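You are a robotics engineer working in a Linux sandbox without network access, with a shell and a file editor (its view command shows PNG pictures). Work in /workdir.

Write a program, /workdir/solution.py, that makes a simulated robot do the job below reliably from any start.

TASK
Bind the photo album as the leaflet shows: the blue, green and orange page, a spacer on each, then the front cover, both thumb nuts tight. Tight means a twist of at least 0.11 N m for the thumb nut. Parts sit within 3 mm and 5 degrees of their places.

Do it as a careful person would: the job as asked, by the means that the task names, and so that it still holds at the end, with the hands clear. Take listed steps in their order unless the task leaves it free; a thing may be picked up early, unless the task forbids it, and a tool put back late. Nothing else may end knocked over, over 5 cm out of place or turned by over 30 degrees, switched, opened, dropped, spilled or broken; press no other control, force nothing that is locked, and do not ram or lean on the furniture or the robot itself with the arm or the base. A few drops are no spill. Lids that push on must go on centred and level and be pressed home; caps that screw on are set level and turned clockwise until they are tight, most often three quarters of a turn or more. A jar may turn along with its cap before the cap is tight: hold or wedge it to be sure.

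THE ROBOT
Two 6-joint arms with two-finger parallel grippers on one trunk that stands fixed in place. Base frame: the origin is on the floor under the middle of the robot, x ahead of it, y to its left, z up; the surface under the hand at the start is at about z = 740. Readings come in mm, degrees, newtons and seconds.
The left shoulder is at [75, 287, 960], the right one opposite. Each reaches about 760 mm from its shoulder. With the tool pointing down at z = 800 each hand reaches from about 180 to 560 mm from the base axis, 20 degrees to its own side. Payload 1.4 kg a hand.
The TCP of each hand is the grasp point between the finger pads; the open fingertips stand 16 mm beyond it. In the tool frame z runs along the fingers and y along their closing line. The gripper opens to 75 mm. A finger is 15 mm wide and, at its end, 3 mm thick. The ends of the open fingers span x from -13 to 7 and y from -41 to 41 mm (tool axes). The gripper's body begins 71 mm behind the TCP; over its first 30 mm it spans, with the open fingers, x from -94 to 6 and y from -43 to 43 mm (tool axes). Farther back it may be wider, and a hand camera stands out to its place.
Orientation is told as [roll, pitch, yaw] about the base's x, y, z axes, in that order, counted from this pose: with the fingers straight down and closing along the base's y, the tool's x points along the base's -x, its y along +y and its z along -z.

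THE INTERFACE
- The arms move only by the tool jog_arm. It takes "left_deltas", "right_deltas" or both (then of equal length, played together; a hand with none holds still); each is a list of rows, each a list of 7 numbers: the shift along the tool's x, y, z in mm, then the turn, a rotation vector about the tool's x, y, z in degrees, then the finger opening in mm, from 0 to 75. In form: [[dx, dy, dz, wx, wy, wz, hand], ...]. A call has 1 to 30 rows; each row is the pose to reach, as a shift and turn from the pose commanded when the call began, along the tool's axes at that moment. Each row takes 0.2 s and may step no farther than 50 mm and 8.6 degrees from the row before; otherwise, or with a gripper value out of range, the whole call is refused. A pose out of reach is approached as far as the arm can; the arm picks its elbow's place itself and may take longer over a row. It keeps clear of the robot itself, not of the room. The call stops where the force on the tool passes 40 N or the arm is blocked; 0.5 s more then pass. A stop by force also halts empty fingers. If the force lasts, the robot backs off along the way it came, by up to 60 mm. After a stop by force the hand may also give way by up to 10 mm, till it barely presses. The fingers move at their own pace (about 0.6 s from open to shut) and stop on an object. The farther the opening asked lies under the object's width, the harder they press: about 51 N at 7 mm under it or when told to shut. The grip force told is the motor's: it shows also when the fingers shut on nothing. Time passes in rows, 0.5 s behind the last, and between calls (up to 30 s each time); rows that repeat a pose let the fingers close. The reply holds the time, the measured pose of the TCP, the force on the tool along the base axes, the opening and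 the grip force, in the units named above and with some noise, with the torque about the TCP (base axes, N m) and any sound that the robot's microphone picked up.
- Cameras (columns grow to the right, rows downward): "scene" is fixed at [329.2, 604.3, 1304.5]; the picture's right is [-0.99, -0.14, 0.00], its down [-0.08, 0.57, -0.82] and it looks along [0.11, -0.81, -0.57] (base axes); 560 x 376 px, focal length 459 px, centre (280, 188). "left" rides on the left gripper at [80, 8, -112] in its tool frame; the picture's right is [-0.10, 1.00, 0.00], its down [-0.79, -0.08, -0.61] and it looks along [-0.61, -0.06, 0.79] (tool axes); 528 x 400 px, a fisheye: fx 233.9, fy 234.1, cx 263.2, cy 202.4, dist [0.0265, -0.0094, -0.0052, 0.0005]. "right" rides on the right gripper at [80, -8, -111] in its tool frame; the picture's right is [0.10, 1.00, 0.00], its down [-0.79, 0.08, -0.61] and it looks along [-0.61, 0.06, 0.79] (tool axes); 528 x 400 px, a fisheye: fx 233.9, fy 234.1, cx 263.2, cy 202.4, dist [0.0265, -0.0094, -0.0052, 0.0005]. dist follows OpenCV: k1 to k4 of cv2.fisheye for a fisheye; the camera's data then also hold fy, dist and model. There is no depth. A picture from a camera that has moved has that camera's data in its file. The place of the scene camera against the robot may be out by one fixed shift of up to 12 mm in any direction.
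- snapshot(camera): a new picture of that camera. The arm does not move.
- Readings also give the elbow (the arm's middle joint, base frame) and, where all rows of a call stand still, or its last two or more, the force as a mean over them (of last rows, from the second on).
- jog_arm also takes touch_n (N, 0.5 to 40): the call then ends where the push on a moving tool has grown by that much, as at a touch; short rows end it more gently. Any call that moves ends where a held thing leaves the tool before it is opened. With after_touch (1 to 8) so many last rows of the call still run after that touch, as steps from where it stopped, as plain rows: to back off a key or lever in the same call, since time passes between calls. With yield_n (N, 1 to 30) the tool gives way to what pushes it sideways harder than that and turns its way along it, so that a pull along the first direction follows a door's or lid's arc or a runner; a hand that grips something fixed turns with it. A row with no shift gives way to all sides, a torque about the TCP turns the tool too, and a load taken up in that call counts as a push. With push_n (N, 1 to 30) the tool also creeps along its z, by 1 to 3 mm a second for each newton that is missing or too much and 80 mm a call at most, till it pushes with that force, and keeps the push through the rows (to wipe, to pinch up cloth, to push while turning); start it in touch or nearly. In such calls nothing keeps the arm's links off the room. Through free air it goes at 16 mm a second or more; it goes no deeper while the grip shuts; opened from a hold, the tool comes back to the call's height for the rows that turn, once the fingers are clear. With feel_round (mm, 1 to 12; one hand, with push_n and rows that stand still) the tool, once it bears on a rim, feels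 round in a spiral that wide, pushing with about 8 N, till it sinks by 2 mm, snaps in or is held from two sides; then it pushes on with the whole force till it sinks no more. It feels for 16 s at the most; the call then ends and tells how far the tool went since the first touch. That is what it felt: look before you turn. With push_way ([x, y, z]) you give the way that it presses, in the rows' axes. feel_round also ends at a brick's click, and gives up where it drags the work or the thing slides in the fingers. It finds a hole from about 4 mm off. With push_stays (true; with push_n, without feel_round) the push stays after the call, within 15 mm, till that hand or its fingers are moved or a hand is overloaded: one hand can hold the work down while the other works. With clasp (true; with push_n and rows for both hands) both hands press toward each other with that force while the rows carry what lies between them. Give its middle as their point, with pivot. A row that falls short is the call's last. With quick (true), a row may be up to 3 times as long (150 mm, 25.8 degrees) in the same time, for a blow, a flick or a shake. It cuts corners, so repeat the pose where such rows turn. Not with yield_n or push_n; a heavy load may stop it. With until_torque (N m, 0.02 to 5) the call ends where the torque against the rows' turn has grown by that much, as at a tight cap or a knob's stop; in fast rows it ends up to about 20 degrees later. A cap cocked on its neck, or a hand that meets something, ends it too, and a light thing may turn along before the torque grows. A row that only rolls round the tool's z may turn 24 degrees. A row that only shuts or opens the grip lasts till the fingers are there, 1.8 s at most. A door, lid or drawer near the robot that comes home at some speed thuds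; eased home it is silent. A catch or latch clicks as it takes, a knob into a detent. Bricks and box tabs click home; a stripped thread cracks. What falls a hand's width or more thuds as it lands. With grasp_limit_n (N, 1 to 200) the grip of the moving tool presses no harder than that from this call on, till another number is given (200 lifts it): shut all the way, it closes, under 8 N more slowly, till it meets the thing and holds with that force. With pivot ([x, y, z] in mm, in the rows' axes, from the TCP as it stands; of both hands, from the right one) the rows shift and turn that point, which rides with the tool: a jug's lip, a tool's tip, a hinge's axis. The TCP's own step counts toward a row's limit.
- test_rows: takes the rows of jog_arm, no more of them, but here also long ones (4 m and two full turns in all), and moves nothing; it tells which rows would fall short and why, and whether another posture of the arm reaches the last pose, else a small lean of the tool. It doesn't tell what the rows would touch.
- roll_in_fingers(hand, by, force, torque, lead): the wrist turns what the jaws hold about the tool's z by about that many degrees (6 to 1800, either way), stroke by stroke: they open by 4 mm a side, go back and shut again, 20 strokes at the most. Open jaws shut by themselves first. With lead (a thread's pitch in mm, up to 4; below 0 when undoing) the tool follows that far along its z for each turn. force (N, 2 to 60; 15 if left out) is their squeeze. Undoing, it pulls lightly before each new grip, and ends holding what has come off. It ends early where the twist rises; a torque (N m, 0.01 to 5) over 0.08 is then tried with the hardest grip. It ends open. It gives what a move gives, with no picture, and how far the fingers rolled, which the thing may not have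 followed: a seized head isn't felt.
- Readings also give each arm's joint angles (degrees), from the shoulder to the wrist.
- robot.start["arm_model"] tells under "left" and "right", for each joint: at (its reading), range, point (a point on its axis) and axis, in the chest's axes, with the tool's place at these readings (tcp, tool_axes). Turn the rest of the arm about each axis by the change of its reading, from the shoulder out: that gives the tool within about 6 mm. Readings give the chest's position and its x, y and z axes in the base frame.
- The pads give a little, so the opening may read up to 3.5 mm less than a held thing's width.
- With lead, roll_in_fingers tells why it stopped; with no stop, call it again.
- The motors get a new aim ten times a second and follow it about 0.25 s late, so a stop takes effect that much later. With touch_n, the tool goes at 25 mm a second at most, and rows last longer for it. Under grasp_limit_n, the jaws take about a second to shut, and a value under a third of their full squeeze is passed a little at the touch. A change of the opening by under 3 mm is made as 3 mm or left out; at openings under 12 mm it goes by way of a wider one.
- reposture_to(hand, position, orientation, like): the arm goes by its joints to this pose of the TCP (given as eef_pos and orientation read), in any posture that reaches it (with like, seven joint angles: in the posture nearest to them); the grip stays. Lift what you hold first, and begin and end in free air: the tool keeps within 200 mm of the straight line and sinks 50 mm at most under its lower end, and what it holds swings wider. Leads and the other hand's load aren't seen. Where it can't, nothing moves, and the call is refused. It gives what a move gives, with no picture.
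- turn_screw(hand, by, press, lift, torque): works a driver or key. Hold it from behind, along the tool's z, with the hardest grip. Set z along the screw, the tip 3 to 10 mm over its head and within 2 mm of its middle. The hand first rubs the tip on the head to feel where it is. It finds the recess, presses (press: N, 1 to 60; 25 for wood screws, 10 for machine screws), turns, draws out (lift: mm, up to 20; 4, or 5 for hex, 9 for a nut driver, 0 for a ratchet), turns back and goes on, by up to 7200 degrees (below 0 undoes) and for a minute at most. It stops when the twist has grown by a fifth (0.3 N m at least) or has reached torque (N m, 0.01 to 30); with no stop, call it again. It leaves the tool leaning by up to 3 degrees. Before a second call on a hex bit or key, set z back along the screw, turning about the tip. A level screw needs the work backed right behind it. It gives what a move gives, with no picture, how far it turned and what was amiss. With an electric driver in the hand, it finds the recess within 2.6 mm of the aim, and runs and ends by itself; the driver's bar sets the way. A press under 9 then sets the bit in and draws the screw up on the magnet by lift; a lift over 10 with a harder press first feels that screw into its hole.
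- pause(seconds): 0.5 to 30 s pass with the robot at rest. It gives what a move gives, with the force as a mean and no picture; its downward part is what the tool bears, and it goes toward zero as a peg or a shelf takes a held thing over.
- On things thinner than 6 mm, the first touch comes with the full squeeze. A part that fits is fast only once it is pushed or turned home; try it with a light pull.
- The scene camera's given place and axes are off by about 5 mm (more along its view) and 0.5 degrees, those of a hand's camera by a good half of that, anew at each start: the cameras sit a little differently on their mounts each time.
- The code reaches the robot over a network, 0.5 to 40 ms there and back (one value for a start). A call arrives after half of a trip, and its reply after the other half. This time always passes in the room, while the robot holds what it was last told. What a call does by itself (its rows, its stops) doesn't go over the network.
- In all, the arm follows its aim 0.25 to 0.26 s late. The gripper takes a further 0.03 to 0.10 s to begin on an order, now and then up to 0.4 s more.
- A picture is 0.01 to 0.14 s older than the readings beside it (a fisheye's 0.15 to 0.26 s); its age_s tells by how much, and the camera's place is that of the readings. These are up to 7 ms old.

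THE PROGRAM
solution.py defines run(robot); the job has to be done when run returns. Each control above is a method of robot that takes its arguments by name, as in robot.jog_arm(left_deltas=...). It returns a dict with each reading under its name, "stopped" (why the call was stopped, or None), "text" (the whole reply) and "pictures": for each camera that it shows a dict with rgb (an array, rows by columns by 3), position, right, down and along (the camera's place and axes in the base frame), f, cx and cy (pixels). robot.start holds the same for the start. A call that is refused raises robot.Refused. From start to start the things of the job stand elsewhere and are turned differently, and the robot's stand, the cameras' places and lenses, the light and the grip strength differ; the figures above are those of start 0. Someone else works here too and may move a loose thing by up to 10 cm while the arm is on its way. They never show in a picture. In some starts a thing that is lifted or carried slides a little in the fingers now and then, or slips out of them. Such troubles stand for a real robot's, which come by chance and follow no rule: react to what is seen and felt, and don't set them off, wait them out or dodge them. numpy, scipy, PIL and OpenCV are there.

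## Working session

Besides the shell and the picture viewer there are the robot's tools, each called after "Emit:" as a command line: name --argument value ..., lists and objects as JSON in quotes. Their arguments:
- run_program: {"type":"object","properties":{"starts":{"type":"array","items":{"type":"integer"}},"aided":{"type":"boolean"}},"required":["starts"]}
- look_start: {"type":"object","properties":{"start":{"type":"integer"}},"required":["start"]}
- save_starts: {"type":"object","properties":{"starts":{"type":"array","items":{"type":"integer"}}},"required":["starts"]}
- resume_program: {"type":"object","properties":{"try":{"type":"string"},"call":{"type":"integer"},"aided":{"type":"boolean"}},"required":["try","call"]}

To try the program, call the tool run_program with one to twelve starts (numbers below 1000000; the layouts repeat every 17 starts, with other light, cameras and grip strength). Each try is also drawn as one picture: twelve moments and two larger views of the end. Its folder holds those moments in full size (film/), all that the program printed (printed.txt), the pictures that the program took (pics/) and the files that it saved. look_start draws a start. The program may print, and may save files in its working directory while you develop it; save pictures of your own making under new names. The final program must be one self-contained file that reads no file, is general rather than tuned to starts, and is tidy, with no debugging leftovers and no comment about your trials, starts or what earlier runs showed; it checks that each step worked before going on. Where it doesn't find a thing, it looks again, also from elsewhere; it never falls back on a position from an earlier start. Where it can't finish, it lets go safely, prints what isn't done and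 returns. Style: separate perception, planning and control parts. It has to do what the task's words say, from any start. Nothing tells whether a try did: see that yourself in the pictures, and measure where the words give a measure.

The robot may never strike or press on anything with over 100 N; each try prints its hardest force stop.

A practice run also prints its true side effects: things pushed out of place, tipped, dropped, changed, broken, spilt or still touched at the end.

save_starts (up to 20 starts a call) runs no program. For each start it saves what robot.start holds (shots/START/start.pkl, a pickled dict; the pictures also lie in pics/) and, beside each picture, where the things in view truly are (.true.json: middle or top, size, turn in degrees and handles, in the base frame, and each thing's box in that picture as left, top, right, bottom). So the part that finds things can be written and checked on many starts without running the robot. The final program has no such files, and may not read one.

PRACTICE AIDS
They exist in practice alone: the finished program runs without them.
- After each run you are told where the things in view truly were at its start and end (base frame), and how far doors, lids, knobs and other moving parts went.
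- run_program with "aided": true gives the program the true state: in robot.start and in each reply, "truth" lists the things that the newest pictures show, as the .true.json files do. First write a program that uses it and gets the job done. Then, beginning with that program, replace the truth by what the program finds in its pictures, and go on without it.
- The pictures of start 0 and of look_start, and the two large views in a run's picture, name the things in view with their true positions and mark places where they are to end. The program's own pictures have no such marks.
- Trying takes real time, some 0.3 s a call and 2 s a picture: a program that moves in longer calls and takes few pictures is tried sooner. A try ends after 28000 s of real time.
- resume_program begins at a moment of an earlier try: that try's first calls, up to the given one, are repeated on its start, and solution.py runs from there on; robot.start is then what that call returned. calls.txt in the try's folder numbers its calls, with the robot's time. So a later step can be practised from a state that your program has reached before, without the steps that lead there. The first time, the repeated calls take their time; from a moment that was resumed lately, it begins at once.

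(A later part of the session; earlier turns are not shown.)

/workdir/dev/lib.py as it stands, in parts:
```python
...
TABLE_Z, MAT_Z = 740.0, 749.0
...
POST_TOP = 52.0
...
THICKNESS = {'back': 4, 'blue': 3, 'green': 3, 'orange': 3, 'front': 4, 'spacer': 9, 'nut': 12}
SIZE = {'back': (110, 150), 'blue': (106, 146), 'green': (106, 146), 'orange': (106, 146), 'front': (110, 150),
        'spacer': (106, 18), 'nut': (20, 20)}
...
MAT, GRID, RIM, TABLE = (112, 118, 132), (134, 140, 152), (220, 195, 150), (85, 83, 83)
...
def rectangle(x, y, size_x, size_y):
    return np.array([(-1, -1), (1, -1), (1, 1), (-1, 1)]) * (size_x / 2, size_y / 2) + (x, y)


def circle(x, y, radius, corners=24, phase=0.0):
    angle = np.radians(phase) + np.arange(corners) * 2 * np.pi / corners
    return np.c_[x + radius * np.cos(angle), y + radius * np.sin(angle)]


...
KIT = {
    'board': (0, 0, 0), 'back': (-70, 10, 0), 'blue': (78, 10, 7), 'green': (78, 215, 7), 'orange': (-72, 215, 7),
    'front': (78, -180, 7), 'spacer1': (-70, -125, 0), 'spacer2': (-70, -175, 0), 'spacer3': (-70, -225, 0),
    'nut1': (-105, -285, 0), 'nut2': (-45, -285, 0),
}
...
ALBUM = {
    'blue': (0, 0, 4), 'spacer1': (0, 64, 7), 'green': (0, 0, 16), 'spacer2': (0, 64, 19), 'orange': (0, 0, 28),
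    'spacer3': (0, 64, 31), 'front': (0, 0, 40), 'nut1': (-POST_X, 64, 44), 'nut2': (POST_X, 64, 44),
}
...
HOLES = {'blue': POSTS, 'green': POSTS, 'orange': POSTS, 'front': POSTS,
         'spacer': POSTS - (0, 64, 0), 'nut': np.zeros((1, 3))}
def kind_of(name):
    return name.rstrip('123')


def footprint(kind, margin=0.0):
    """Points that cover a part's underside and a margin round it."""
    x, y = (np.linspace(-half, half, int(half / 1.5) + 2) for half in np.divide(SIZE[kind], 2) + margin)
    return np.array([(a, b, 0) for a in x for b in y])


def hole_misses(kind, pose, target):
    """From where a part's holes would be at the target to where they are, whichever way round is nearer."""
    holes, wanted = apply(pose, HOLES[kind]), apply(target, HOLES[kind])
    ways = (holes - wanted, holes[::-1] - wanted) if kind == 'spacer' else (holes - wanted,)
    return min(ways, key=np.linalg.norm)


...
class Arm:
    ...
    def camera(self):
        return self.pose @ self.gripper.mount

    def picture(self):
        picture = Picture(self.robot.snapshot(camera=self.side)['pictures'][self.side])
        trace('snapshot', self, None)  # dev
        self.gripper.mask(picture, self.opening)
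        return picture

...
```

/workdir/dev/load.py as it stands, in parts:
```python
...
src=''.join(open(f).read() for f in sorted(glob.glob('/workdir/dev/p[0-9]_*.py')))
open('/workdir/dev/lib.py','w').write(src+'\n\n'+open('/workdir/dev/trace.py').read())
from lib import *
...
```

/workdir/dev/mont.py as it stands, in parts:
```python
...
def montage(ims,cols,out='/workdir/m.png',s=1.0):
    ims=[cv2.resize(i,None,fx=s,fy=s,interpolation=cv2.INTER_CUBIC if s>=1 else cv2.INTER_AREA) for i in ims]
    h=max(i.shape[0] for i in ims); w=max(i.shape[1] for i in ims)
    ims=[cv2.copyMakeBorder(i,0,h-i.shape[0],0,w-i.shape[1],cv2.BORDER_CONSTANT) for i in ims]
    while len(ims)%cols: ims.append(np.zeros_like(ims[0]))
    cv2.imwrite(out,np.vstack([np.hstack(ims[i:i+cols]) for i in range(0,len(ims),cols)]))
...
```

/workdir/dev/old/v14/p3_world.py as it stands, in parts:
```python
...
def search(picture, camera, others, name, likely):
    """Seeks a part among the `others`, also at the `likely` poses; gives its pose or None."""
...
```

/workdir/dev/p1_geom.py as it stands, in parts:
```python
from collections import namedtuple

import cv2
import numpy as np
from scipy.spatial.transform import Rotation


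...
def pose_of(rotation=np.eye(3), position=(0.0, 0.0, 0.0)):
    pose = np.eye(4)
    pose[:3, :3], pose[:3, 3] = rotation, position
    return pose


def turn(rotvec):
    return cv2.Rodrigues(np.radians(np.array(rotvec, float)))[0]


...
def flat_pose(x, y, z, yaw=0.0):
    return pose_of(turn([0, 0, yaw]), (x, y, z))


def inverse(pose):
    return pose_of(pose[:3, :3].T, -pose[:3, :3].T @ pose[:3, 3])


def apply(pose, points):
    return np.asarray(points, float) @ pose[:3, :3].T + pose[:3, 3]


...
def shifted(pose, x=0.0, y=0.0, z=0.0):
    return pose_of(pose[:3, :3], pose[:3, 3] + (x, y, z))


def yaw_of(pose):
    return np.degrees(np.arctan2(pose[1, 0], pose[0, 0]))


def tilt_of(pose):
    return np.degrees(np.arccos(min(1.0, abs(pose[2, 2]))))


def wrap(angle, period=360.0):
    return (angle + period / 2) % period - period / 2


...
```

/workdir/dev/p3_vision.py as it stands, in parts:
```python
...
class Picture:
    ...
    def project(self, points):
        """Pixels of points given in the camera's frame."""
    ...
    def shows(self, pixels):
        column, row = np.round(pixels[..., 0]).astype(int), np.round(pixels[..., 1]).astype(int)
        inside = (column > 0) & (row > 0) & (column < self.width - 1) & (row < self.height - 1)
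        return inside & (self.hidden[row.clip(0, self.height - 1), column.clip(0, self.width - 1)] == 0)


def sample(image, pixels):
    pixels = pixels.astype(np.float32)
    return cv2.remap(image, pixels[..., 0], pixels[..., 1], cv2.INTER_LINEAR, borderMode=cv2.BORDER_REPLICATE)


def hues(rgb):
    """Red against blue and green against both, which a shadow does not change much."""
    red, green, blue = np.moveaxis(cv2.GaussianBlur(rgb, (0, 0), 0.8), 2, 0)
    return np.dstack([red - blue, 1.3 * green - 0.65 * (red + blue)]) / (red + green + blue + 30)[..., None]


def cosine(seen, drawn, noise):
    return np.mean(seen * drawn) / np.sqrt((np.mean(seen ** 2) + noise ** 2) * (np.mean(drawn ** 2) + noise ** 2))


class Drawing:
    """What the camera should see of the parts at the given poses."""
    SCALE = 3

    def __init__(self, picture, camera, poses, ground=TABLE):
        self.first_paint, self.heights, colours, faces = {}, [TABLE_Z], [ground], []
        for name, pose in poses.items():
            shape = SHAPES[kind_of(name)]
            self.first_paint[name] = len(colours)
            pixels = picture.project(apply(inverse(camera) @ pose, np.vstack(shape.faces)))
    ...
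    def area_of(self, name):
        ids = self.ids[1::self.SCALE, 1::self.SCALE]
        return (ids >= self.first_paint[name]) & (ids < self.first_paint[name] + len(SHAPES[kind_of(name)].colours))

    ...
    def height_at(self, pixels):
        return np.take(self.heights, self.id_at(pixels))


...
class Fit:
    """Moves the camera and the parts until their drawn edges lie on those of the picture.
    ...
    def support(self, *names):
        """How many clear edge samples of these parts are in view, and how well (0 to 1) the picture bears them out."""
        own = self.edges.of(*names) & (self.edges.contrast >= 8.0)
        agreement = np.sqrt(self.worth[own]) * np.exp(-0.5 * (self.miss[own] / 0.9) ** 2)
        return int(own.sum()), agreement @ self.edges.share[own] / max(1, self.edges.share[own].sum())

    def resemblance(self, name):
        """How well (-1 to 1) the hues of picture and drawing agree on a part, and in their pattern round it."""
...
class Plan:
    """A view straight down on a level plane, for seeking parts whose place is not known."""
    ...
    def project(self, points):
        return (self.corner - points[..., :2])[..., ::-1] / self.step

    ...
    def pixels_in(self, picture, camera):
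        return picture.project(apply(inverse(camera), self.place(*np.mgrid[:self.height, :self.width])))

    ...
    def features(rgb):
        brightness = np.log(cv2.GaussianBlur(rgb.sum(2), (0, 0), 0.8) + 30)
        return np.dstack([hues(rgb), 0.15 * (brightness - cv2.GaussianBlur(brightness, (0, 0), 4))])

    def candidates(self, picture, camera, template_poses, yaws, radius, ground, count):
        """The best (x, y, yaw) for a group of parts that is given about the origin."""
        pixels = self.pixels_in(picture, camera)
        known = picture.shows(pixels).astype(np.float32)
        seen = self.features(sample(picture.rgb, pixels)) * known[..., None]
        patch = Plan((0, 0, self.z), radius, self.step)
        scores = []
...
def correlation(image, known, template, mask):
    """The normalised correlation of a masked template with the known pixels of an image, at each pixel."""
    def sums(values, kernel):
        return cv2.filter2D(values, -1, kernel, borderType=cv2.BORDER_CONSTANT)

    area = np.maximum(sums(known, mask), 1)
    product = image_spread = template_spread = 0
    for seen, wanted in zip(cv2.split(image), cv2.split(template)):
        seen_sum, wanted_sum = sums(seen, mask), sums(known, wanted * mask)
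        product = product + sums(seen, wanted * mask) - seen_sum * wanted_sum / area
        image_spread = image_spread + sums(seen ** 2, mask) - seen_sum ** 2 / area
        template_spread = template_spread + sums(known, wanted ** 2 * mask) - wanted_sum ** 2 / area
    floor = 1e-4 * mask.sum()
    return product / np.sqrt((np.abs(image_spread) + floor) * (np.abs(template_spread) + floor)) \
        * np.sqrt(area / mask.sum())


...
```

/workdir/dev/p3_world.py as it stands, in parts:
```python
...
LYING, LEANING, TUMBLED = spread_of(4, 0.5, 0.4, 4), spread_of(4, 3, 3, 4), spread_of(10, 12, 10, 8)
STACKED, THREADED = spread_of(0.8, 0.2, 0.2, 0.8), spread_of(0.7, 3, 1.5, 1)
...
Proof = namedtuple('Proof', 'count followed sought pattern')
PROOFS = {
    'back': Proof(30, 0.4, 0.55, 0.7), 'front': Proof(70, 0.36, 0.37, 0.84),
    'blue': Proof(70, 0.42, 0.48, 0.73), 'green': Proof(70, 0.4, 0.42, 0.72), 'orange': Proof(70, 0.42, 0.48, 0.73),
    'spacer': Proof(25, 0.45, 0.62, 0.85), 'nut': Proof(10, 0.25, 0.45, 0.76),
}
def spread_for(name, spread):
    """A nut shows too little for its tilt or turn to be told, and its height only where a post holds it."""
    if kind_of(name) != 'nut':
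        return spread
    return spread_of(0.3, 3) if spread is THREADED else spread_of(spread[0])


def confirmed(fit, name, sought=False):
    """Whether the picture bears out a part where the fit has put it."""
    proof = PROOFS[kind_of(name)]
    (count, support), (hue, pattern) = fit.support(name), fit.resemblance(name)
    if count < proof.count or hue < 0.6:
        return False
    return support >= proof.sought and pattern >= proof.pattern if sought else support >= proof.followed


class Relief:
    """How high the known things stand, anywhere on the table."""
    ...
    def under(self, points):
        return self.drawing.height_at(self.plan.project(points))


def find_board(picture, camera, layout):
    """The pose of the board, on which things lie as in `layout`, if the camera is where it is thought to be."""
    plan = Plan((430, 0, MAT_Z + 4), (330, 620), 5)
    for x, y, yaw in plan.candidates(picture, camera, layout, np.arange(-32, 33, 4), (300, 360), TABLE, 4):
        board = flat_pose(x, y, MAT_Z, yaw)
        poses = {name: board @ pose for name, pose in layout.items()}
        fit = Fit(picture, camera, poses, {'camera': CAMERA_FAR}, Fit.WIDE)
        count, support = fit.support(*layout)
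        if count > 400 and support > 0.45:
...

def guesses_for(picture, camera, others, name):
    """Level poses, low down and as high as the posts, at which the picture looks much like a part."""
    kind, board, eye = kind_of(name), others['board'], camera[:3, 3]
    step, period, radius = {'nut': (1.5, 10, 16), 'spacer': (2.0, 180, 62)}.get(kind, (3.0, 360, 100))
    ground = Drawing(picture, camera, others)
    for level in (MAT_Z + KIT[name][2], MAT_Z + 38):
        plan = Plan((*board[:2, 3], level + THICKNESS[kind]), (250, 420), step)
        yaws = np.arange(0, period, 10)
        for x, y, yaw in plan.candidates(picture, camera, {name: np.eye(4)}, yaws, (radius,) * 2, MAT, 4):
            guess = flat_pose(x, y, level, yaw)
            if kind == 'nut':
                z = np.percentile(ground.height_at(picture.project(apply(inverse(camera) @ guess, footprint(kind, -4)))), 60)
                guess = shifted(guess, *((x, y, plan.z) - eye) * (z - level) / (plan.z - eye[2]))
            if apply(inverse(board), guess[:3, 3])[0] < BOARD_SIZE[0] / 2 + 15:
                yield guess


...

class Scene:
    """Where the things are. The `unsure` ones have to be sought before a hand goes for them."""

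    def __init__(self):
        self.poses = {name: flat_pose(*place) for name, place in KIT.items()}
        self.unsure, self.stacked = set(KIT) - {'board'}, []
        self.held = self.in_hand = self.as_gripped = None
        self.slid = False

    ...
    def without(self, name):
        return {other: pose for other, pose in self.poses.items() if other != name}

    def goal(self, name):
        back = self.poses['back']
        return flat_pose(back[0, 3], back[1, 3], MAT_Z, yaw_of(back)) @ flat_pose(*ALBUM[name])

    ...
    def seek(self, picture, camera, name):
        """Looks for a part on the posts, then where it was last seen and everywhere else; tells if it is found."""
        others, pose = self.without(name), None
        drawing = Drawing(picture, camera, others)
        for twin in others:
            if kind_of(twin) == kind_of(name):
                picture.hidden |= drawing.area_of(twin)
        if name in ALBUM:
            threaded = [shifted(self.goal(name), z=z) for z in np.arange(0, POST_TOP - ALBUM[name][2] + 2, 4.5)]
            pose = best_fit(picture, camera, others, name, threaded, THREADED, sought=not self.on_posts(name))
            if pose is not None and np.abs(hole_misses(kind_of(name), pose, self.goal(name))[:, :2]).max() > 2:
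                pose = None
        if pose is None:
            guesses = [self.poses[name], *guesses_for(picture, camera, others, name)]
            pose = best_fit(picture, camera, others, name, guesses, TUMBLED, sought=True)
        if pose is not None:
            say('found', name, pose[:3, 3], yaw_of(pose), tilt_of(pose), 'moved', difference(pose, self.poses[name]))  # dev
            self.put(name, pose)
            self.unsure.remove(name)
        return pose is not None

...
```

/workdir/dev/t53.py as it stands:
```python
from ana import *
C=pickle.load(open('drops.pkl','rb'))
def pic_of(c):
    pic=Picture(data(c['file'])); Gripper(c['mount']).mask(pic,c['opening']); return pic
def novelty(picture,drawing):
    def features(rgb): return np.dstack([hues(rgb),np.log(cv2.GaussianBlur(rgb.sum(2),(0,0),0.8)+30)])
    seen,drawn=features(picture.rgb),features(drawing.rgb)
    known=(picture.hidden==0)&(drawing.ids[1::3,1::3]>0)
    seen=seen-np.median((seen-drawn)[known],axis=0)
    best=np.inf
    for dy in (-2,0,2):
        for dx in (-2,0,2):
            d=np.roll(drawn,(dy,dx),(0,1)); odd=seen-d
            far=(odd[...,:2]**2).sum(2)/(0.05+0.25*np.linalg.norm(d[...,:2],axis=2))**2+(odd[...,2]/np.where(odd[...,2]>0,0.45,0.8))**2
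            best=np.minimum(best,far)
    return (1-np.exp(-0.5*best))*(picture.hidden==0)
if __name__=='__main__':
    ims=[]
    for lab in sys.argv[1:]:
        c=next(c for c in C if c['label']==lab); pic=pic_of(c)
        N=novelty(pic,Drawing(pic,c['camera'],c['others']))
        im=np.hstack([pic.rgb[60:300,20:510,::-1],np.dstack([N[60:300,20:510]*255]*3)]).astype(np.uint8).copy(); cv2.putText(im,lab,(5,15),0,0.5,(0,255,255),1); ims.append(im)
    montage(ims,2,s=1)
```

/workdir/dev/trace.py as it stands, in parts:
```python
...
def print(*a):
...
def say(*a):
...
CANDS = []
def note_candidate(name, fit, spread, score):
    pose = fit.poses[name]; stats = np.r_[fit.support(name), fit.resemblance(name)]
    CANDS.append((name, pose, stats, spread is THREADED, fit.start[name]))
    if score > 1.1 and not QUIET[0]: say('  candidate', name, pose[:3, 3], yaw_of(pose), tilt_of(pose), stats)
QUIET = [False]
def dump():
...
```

View /workdir/m.png

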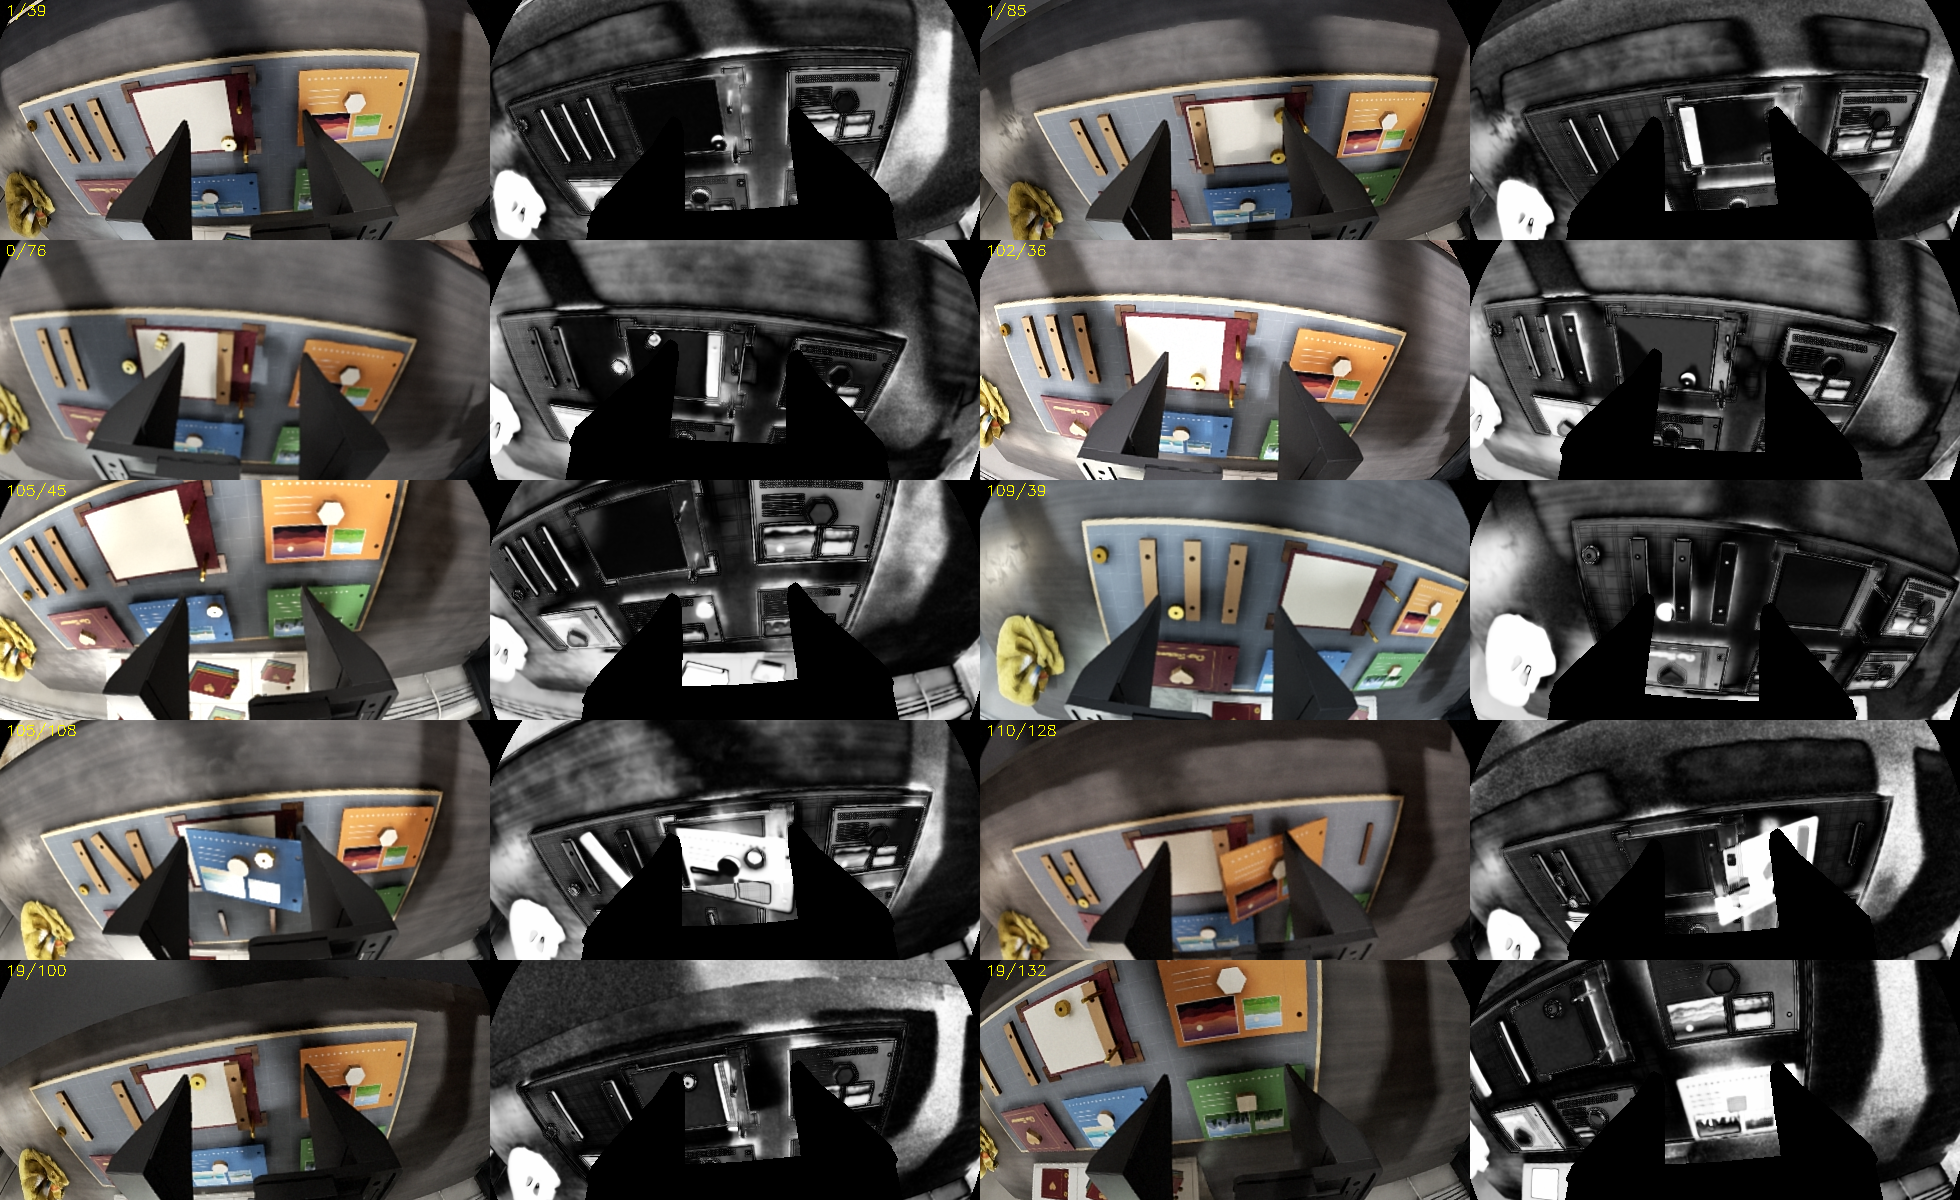

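```bash
cd /workdir/dev; export OMP_NUM_THREADS=1 OPENBLAS_NUM_THREADS=1; mkdir -p old/v17; cp p*.py old/v17/; python - <<'E'
s=open('p1_geom.py').read()
s=s.replace("import numpy as np\n","import numpy as np\nfrom scipy.optimize import linprog\n")
open('p1_geom.py','w').write(s)

s=open('p3_vision.py').read()
s=s.replace('''class Drawing:
    """What the camera''','''def strangeness(picture, drawing):
    """Per pixel, how far (0 to 1) a picture is from a drawing, with much room for shadows and sheen."""
    seen, drawn = (np.dstack([hues(rgb), brightness(rgb)]) for rgb in (picture.rgb, drawing.rgb))
    seen -= np.median((seen - drawn)[(picture.hidden == 0) & drawing.area_of('board')], axis=0)
    distances = []
    for shift in product((-2, 0, 2), repeat=2):
        wanted = np.roll(drawn, shift, (0, 1))
        odd = seen - wanted
        in_hue = np.linalg.norm(odd[..., :2], axis=2) / (0.05 + 0.25 * np.linalg.norm(wanted[..., :2], axis=2))
        distances.append(np.hypot(in_hue, odd[..., 2] / np.where(odd[..., 2] > 0, 0.55, 1.1)))
    return 1 - np.exp(-0.5 * np.min(distances, axis=0) ** 2)


class Drawing:
    """What the camera''')
s=s.replace('''def cosine(seen''','''def brightness(rgb):
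    return np.log(cv2.GaussianBlur(rgb.sum(2), (0, 0), 0.8) + 30)


def cosine(seen''')
s=s.replace('''        brightness = np.log(cv2.GaussianBlur(rgb.sum(2), (0, 0), 0.8) + 30)
        return np.dstack([hues(rgb), 0.15 * (brightness - cv2.GaussianBlur(brightness, (0, 0), 4))])

    def candidates(self, picture, camera, template_poses, yaws, radius, ground, count):
        """The best (x, y, yaw) for a group of parts that is given about the origin."""
        pixels = self.pixels_in(picture, camera)
        known = picture.shows(pixels).astype(np.float32)
        seen = self.features(sample(picture.rgb, pixels)) * known[..., None]
''','''        level = brightness(rgb)
        return np.dstack([hues(rgb), 0.15 * (level - cv2.GaussianBlur(level, (0, 0), 4))])

    def candidates(self, picture, camera, template_poses, yaws, radius, ground, count):
        """The best (x, y, yaw) for a group of parts that is given about the origin."""
        pixels = self.pixels_in(picture, camera)
        known = picture.shows(pixels).astype(np.float32)
        seen = self.features(sample(picture.rgb, pixels)) * known[..., None]
''')
s=s.replace("    product = image_spread = template_spread = 0","    overlap = image_spread = template_spread = 0").replace("product = product + sums(seen","overlap = overlap + sums(seen").replace("    return product / np.sqrt","    return overlap / np.sqrt")
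open('p3_vision.py','w').write(s)
s=open('p1_geom.py').read()
s=s.replace("from collections import namedtuple\n","from collections import namedtuple\nfrom copy import copy\nfrom itertools import product\n")
open('p1_geom.py','w').write(s)

s=open('p3_world.py').read()
s=s.replace('''        return self.drawing.height_at(self.plan.project(points))
''','''        return self.drawing.height_at(self.plan.project(points))

    def rest(self, kind, pose):
        """The pose in which a part would come to lie if it were lowered from about this pose."""
        flat, points = flat_pose(*pose[:2, 3], 0, yaw_of(pose)), footprint(kind, -1.5)
        for hole in HOLES.get(kind, ()):
            points = points[np.linalg.norm(points - hole, axis=1) > 5]
        plane = linprog((0, 0, 1), -(points + (0, 0, 1)), -self.under(apply(flat, points)), bounds=[(-1, 1), (-1, 1), (0, None)])
        slope_x, slope_y, z = plane.x
        return flat @ pose_of(turn(np.degrees(np.arctan([slope_y, -slope_x, 0]))), (0, 0, z))
''')
old=s[s.index("def guesses_for("):s.index("class Scene:")]
new='''class Search:
    """Seeks one part in a picture, in what the other things leave unexplained."""
    Match = namedtuple('Match', 'score pose')

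    def __init__(self, picture, camera, others, name):
        self.picture, self.camera, self.others, self.name, self.kind = picture, camera, others, name, kind_of(name)
        self.relief = Relief(others)
        self.strange = strangeness(picture, Drawing(picture, camera, others))

    def guesses(self):
        """Level poses, low down and as high as the posts, at which the picture looks much like the part."""
        step, period, radius = {'nut': (1.5, 10, 16), 'spacer': (2.0, 180, 62)}.get(self.kind, (3.0, 360, 100))
        bare, board = copy(self.picture), self.others['board']
        bare.rgb = np.float32(MAT + (bare.rgb - MAT) * self.strange[..., None] ** 2)
        for level in (MAT_Z + KIT[self.name][2], MAT_Z + 38):
            plan = Plan((*board[:2, 3], level + THICKNESS[self.kind]), (250, 420), step)
            template, yaws = {self.name: np.eye(4)}, np.arange(0, period, 10)
            for x, y, yaw in plan.candidates(bare, self.camera, template, yaws, (radius, radius), MAT, 4):
                yield flat_pose(x, y, level, yaw)

    def lowered(self, pose):
        """The pose moved along the line of sight to where the part lies on what is under it."""
        top = (0, 0, THICKNESS[self.kind])
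        sight = apply(pose, top) - self.camera[:3, 3]
        for _ in range(3):
            pose = shifted(pose, *sight * (self.relief.rest(self.kind, pose)[2, 3] - pose[2, 3]) / sight[2])
        return self.relief.rest(self.kind, pose)

    def fitted(self, guess, spread, sought=True):
        """The pose that fits best near a guess, and its score, which is zero unless the picture bears it out."""
        name = self.name
        fit = Fit(self.picture, self.camera, {**self.others, name: guess}, {name: spread_for(name, spread)},
                  Fit.COARSE[1:], [name])
        area = fit.edges.drawing.area_of(name) & (self.picture.hidden == 0)
        strange = self.strange[area].sum() / max(1, area.sum())
        score = fit.support(name)[1] + fit.resemblance(name)[1] + strange
        note_candidate(name, fit, spread, score, strange)  # dev
        return self.Match(score * (confirmed(fit, name, sought) and (strange > 0.4 or not sought)), fit.poses[name])

    def on_posts(self, goal, expected):
        """The part's pose if it is threaded on the posts at any height above `goal`, or None."""
        heights = np.arange(0, POST_TOP - ALBUM[self.name][2] + 2, 4.5)
        matches = [self.fitted(shifted(goal, z=z), THREADED, sought=not expected) for z in heights]
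        return self.best(match for match in matches if np.abs(hole_misses(self.kind, match.pose, goal)[:, :2]).max() < 2)

    def anywhere(self, last):
        """The part's pose, or None; one in which it lies on what is under it goes before others."""
        matches = []
        for guess in (last, *self.guesses()):
            rough = max((self.fitted(start, TUMBLED) for start in (self.lowered(guess), guess)), key=lambda match: match.score)
            lying = self.lowered(rough.pose)
            score, pose = self.fitted(lying, LYING if tilt_of(lying) < 0.01 else LEANING)
            matches += [self.Match(score * 1.1, pose)] + [rough] * (self.kind != 'nut')
        return self.best(matches)

    def best(self, matches):
        score, pose = max(matches, key=lambda match: match.score, default=(0, None))
        return pose if score > 0 else None


'''
s=s.replace(old,new)
old=s[s.index("        others, pose = self.without(name), None\n"):s.index("        if pose is not None:\n            say('found'")]
s=s.replace(old,'''        search = Search(picture, camera, self.without(name), name)
        pose = search.on_posts(self.goal(name), self.on_posts(name)) if name in ALBUM else None
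        if pose is None:
            pose = search.anywhere(self.poses[name])
''')
s=s.replace("""    'back': Proof(30, 0.4, 0.55, 0.7), 'front': Proof(70, 0.36, 0.37, 0.84),
    'blue': Proof(70, 0.42, 0.48, 0.73), 'green': Proof(70, 0.4, 0.42, 0.72), 'orange': Proof(70, 0.42, 0.48, 0.73),
    'spacer': Proof(25, 0.45, 0.62, 0.85), 'nut': Proof(10, 0.25, 0.45, 0.76),""","""    'back': Proof(30, 0.4, 0.55, 0.7), 'front': Proof(70, 0.38, 0.45, 0.75),
    'blue': Proof(70, 0.4, 0.48, 0.73), 'green': Proof(70, 0.4, 0.48, 0.73), 'orange': Proof(70, 0.4, 0.48, 0.73),
    'spacer': Proof(25, 0.35, 0.5, 0.7), 'nut': Proof(10, 0.25, 0.45, 0.55),""")
s=s.replace("if count < proof.count or hue < 0.6:","if count < proof.count or hue < 0.4:")
open('p3_world.py','w').write(s)
s=open('trace.py').read()
s=s.replace("def note_candidate(name, fit, spread, score):","def note_candidate(name, fit, spread, score, strange):").replace("stats = np.r_[fit.support(name), fit.resemblance(name)]\n    CANDS","stats = np.r_[fit.support(name), fit.resemblance(name), strange]\n    CANDS").replace("score > 1.1 and","score > 1.7 and")
open('trace.py','w').write(s)
E
cat > t51.py <<'E'
from t53 import *
import multiprocessing as mp
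QUIET[0]=True
def one(c):
    name=c['name']; scene=Scene(); scene.poses={**c['others'],name:c['last']}; scene.unsure={name}
    pic=pic_of(c); CANDS.clear(); t0=time.time()
    ok=scene.seek(pic,c['camera'],name); dt=time.time()-t0
    err=lambda pose:apply(pose,(0,0,c['height']/2))-c['centre']
    out=[(stats,np.linalg.norm(err(pose)),thr,pose) for nm,pose,stats,thr,st in CANDS]
    p=scene.poses[name]
    u=pic.project(apply(inverse(c['camera']),c['centre']))
    return c['label'],name,c['n'],c['tilt'],(err(p),tilt_of(p),wrap(yaw_of(p)-c['yaw'],180)) if ok else None,out,dt,bool(pic.shows(u))
if __name__=='__main__':
    cv2.setNumThreads(0)
    sel=[c for c in C if len(sys.argv)<2 or c['label'] in sys.argv or kind_of(c['name']) in sys.argv]
    with mp.Pool(2) as p: R=p.map(one,sel,1)
    pickle.dump(R,open('seek.pkl','wb'))
E
cat > t52.py <<'E'
import pickle,sys,numpy as np
R=pickle.load(open('seek.pkl','rb')); f=lambda v:' '.join(f'{x:.2f}' if abs(x)<1.01 else f'{x:.0f}' for x in v)
ok=0; G=[]
for label,name,n,tilt,res,out,dt,shown in R:
    good=[o for o in out if o[1]<4]; bad=[o for o in out if o[1]>=15 and o[0][0]>=10]
    key=lambda o:o[0][1]+o[0][3]+o[0][4]
    g=max(good,key=key) if good else None; b=max(bad,key=key) if bad else None
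    fine=res is not None and np.linalg.norm(res[0])<3.5
    ok+=fine
    if not fine or 'all' in sys.argv: print(label,name,'vis' if shown else 'HID','t',tilt,'|',None if res is None else (res[0].round().tolist(),round(res[1]),round(res[2])),'| good',None if g is None else f(g[0]),'| bad',None if b is None else (f(b[0]),round(b[1])),f'{dt:.0f}s')
print(ok,'of',len(R))
E
time python t51.py; python t52.py
```

```text
1/39 nut2 vis t 0 | None | good None | bad ('50 0.42 0.97 0.34 1.00', 508) 4s
1/42 nut2 vis t 0 | None | good None | bad ('50 0.45 0.98 0.38 0.99', 500) 4s
1/45 nut2 HID t 0 | None | good None | bad ('27 0.56 0.98 0.85 0.48', 219) 4s
1/62 nut1 vis t 0 | None | good None | bad ('29 0.39 0.74 0.78 0.66', 316) 4s
1/65 nut1 vis t 0 | None | good None | bad ('49 0.42 0.98 0.43 1.00', 514) 4s
1/68 nut1 HID t 0 | None | good None | bad ('23 0.43 0.98 0.93 0.56', 221) 4s
1/88 spacer1 vis t 0 | None | good 65 0.48 0.94 0.76 0.76 | bad ('71 0.28 0.93 0.68 0.74', 16) 7s
1/108 spacer2 vis t 0 | None | good None | bad ('101 0.23 0.94 0.46 1.00', 439) 7s
1/111 spacer2 vis t 0 | None | good None | bad ('101 0.32 0.93 0.43 0.99', 425) 7s
1/114 spacer2 vis t 0 | ([-16.0, 319.0, 7.0], 0, 0) | good None | bad ('53 0.35 0.87 0.66 0.83', 157) 7s
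0/53 nut1 vis t 90 | ([-2.0, -4.0, -3.0], 0, -67) | good None | bad ('48 0.58 0.96 0.42 1.00', 351) 4s
0/57 nut1 vis t 90 | None | good None | bad ('47 0.47 0.97 0.42 0.98', 441) 4s
0/60 nut1 vis t 90 | None | good 51 0.34 0.93 0.81 0.51 | bad ('49 0.52 0.97 0.41 0.98', 439) 4s
0/83 spacer1 vis t 180 | ([-3.0, -1.0, -2.0], 6, -4) | good 33 0.83 0.94 0.86 0.67 | bad ('102 0.44 0.93 0.52 1.00', 514) 8s
0/101 spacer2 vis t 26 | None | good None | bad ('101 0.40 0.93 0.53 0.99', 523) 7s
0/104 spacer2 HID t 26 | None | good None | bad ('58 0.45 0.95 0.52 1.00', 459) 7s
0/126 spacer3 vis t 0 | ([-17.0, 19.0, 37.0], 0, 0) | good 74 0.49 0.94 0.96 0.99 | bad ('66 0.53 0.93 0.85 0.90', 45) 7s
102/36 nut2 vis t 0 | None | good None | bad ('27 0.61 0.97 0.93 0.36', 145) 4s
102/40 nut2 vis t 0 | None | good None | bad ('49 0.59 0.98 0.52 1.00', 375) 4s
102/43 nut2 vis t 0 | None | good None | bad ('47 0.59 0.98 0.55 1.00', 365) 4s
102/57 nut1 vis t 0 | None | good None | bad ('51 0.42 0.93 0.83 0.30', 88) 4s
102/61 nut1 vis t 0 | None | good None | bad ('25 0.51 0.94 0.59 0.87', 184) 4s
105/45 nut1 vis t 0 | None | good None | bad ('28 0.52 0.94 0.65 0.92', 231) 4s
105/51 nut1 vis t 0 | None | good None | bad ('28 0.51 0.93 0.55 0.94', 230) 4s
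105/82 spacer2 vis t 0 | ([6.0, 44.0, 1.0], 0, -17) | good 70 0.75 0.94 0.92 0.97 | bad ('65 0.76 0.94 0.93 0.98', 46) 7s
105/88 spacer2 HID t 0 | ([5.0, 44.0, 1.0], 0, -17) | good 60 0.53 0.93 0.86 0.91 | bad ('100 0.76 0.94 0.93 0.98', 45) 8s
105/108 blue vis t 22 | None | good None | bad ('210 0.39 0.90 0.72 0.76', 26) 8s
105/111 blue vis t 22 | None | good None | bad ('141 0.33 0.88 0.71 0.74', 33) 8s
105/114 blue HID t 22 | None | good None | bad ('175 0.26 0.93 0.70 0.83', 29) 8s
109/62 nut1 vis t 180 | ([-4.0, 1.0, 0.0], 0, 27) | good 35 0.69 0.97 0.91 0.97 | bad ('32 0.56 0.96 0.89 0.89', 50) 4s
109/65 nut1 vis t 180 | ([-5.0, 1.0, 0.0], 0, 27) | good None | bad ('49 0.50 0.92 0.90 0.85', 58) 4s
109/68 nut1 vis t 180 | ([-3.0, 2.0, 0.0], 0, 27) | good None | bad ('51 0.50 0.95 0.85 0.82', 53) 4s
109/106 spacer2 vis t 0 | ([11.0, 1.0, 1.0], 0, 0) | good 38 0.85 0.94 0.71 0.92 | bad ('17 0.58 0.93 0.89 0.81', 84) 8s
110/39 nut2 vis t 0 | None | good None | bad ('49 0.64 0.97 0.92 0.27', 120) 4s
110/43 nut2 vis t 0 | None | good None | bad ('47 0.74 0.97 0.91 0.40', 121) 4s
110/61 nut1 vis t 0 | None | good None | bad ('50 0.41 0.69 0.35 0.72', 149) 4s
110/65 nut1 vis t 0 | None | good None | bad ('38 0.42 0.94 0.86 0.36', 53) 4s
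110/89 spacer1 HID t 0 | ([1.0, -2.0, -4.0], 2, -1) | good 47 0.54 0.95 0.86 0.69 | bad ('21 0.47 0.93 0.84 0.54', 48) 7s
110/128 orange vis t 25 | None | good None | bad ('156 0.14 0.97 0.64 0.80', 56) 7s
110/131 orange vis t 25 | None | good None | bad ('69 0.16 0.97 0.57 0.94', 49) 7s
19/36 nut2 vis t 0 | None | good None | bad ('46 0.39 0.90 0.64 0.61', 69) 4s
19/47 nut2 vis t 0 | None | good None | bad ('27 0.37 0.97 0.46 0.86', 19) 4s
19/54 nut1 vis t 0 | None | good 49 0.57 0.92 0.61 0.36 | bad ('49 0.57 0.98 0.33 1.00', 381) 4s
19/57 nut1 vis t 0 | None | good None | bad ('52 0.59 0.94 0.82 0.36', 238) 4s
19/106 spacer2 HID t 0 | None | good None | bad ('101 0.35 0.94 0.41 0.99', 521) 7s
2/45 nut2 vis t 0 | None | good 34 0.70 0.96 0.44 0.91 | bad ('26 0.36 0.93 0.47 0.85', 61) 3s
2/51 nut1 HID t 180 | None | good 10 0.66 0.96 0.80 0.87 | bad ('41 0.39 0.63 0.64 0.71', 165) 4s
36/87 spacer2 vis t 0 | ([5.0, -182.0, -1.0], 2, -1) | good None | bad ('96 0.53 0.93 0.86 0.81', 182) 8s
36/93 spacer2 HID t 0 | ([6.0, -181.0, -0.0], 2, -1) | good None | bad ('106 0.53 0.93 0.84 0.80', 181) 8s
36/113 spacer3 vis t 1 | ([4.0, -181.0, -5.0], 2, -6) | good None | bad ('86 0.55 0.93 0.86 0.81', 181) 8s
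36/116 spacer3 vis t 1 | None | good None | bad ('58 0.44 0.95 0.79 0.74', 196) 7s
36/119 spacer3 HID t 1 | ([5.0, -179.0, -5.0], 2, -6) | good None | bad ('106 0.52 0.92 0.84 0.79', 179) 7s
73 of 125
real	6m13.577s
user	12m14.476s
sys	0m2.257s
```

```bash
cd /workdir/dev; export OMP_NUM_THREADS=1 OPENBLAS_NUM_THREADS=1
cat > t54.py <<'E'
from t53 import *
QUIET[0]=True
ims=[]
for lab in sys.argv[1:]:
    c=next(c for c in C if c['label']==lab); pic=pic_of(c); S=Search(pic,c['camera'],c['others'],c['name'])
    bare=np.float32(MAT+(pic.rgb-MAT)*S.strange[...,None]**2)
    im=np.ascontiguousarray(bare[...,::-1].clip(0,255).astype(np.uint8))
    for k,g in enumerate(S.guesses()):
        o=pic.project(apply(inverse(c['camera'])@g,np.c_[rectangle(0,0,*SIZE[S.kind]),np.ones(4)*THICKNESS[S.kind]]))
        cv2.polylines(im,[o.round().astype(np.int32)],True,(0,255,0) if k%4==0 else (0,0,255),1)
    raw=np.ascontiguousarray(pic.rgb[...,::-1].astype(np.uint8))
    u=pic.project(apply(inverse(c['camera']),c['centre'])); cv2.circle(raw,tuple(u.round().astype(int)),16,(255,0,255),1)
    im=np.hstack([raw[60:300,20:510],im[60:300,20:510]]).copy(); cv2.putText(im,lab,(5,15),0,0.5,(0,255,255),1); ims.append(im)
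montage(ims,2,s=1)
E
python t54.py 1/62 102/57 105/45 110/39 110/61 19/36 19/57 105/108 110/128 1/108 36/116 0/101
```

```text
(no output)
```

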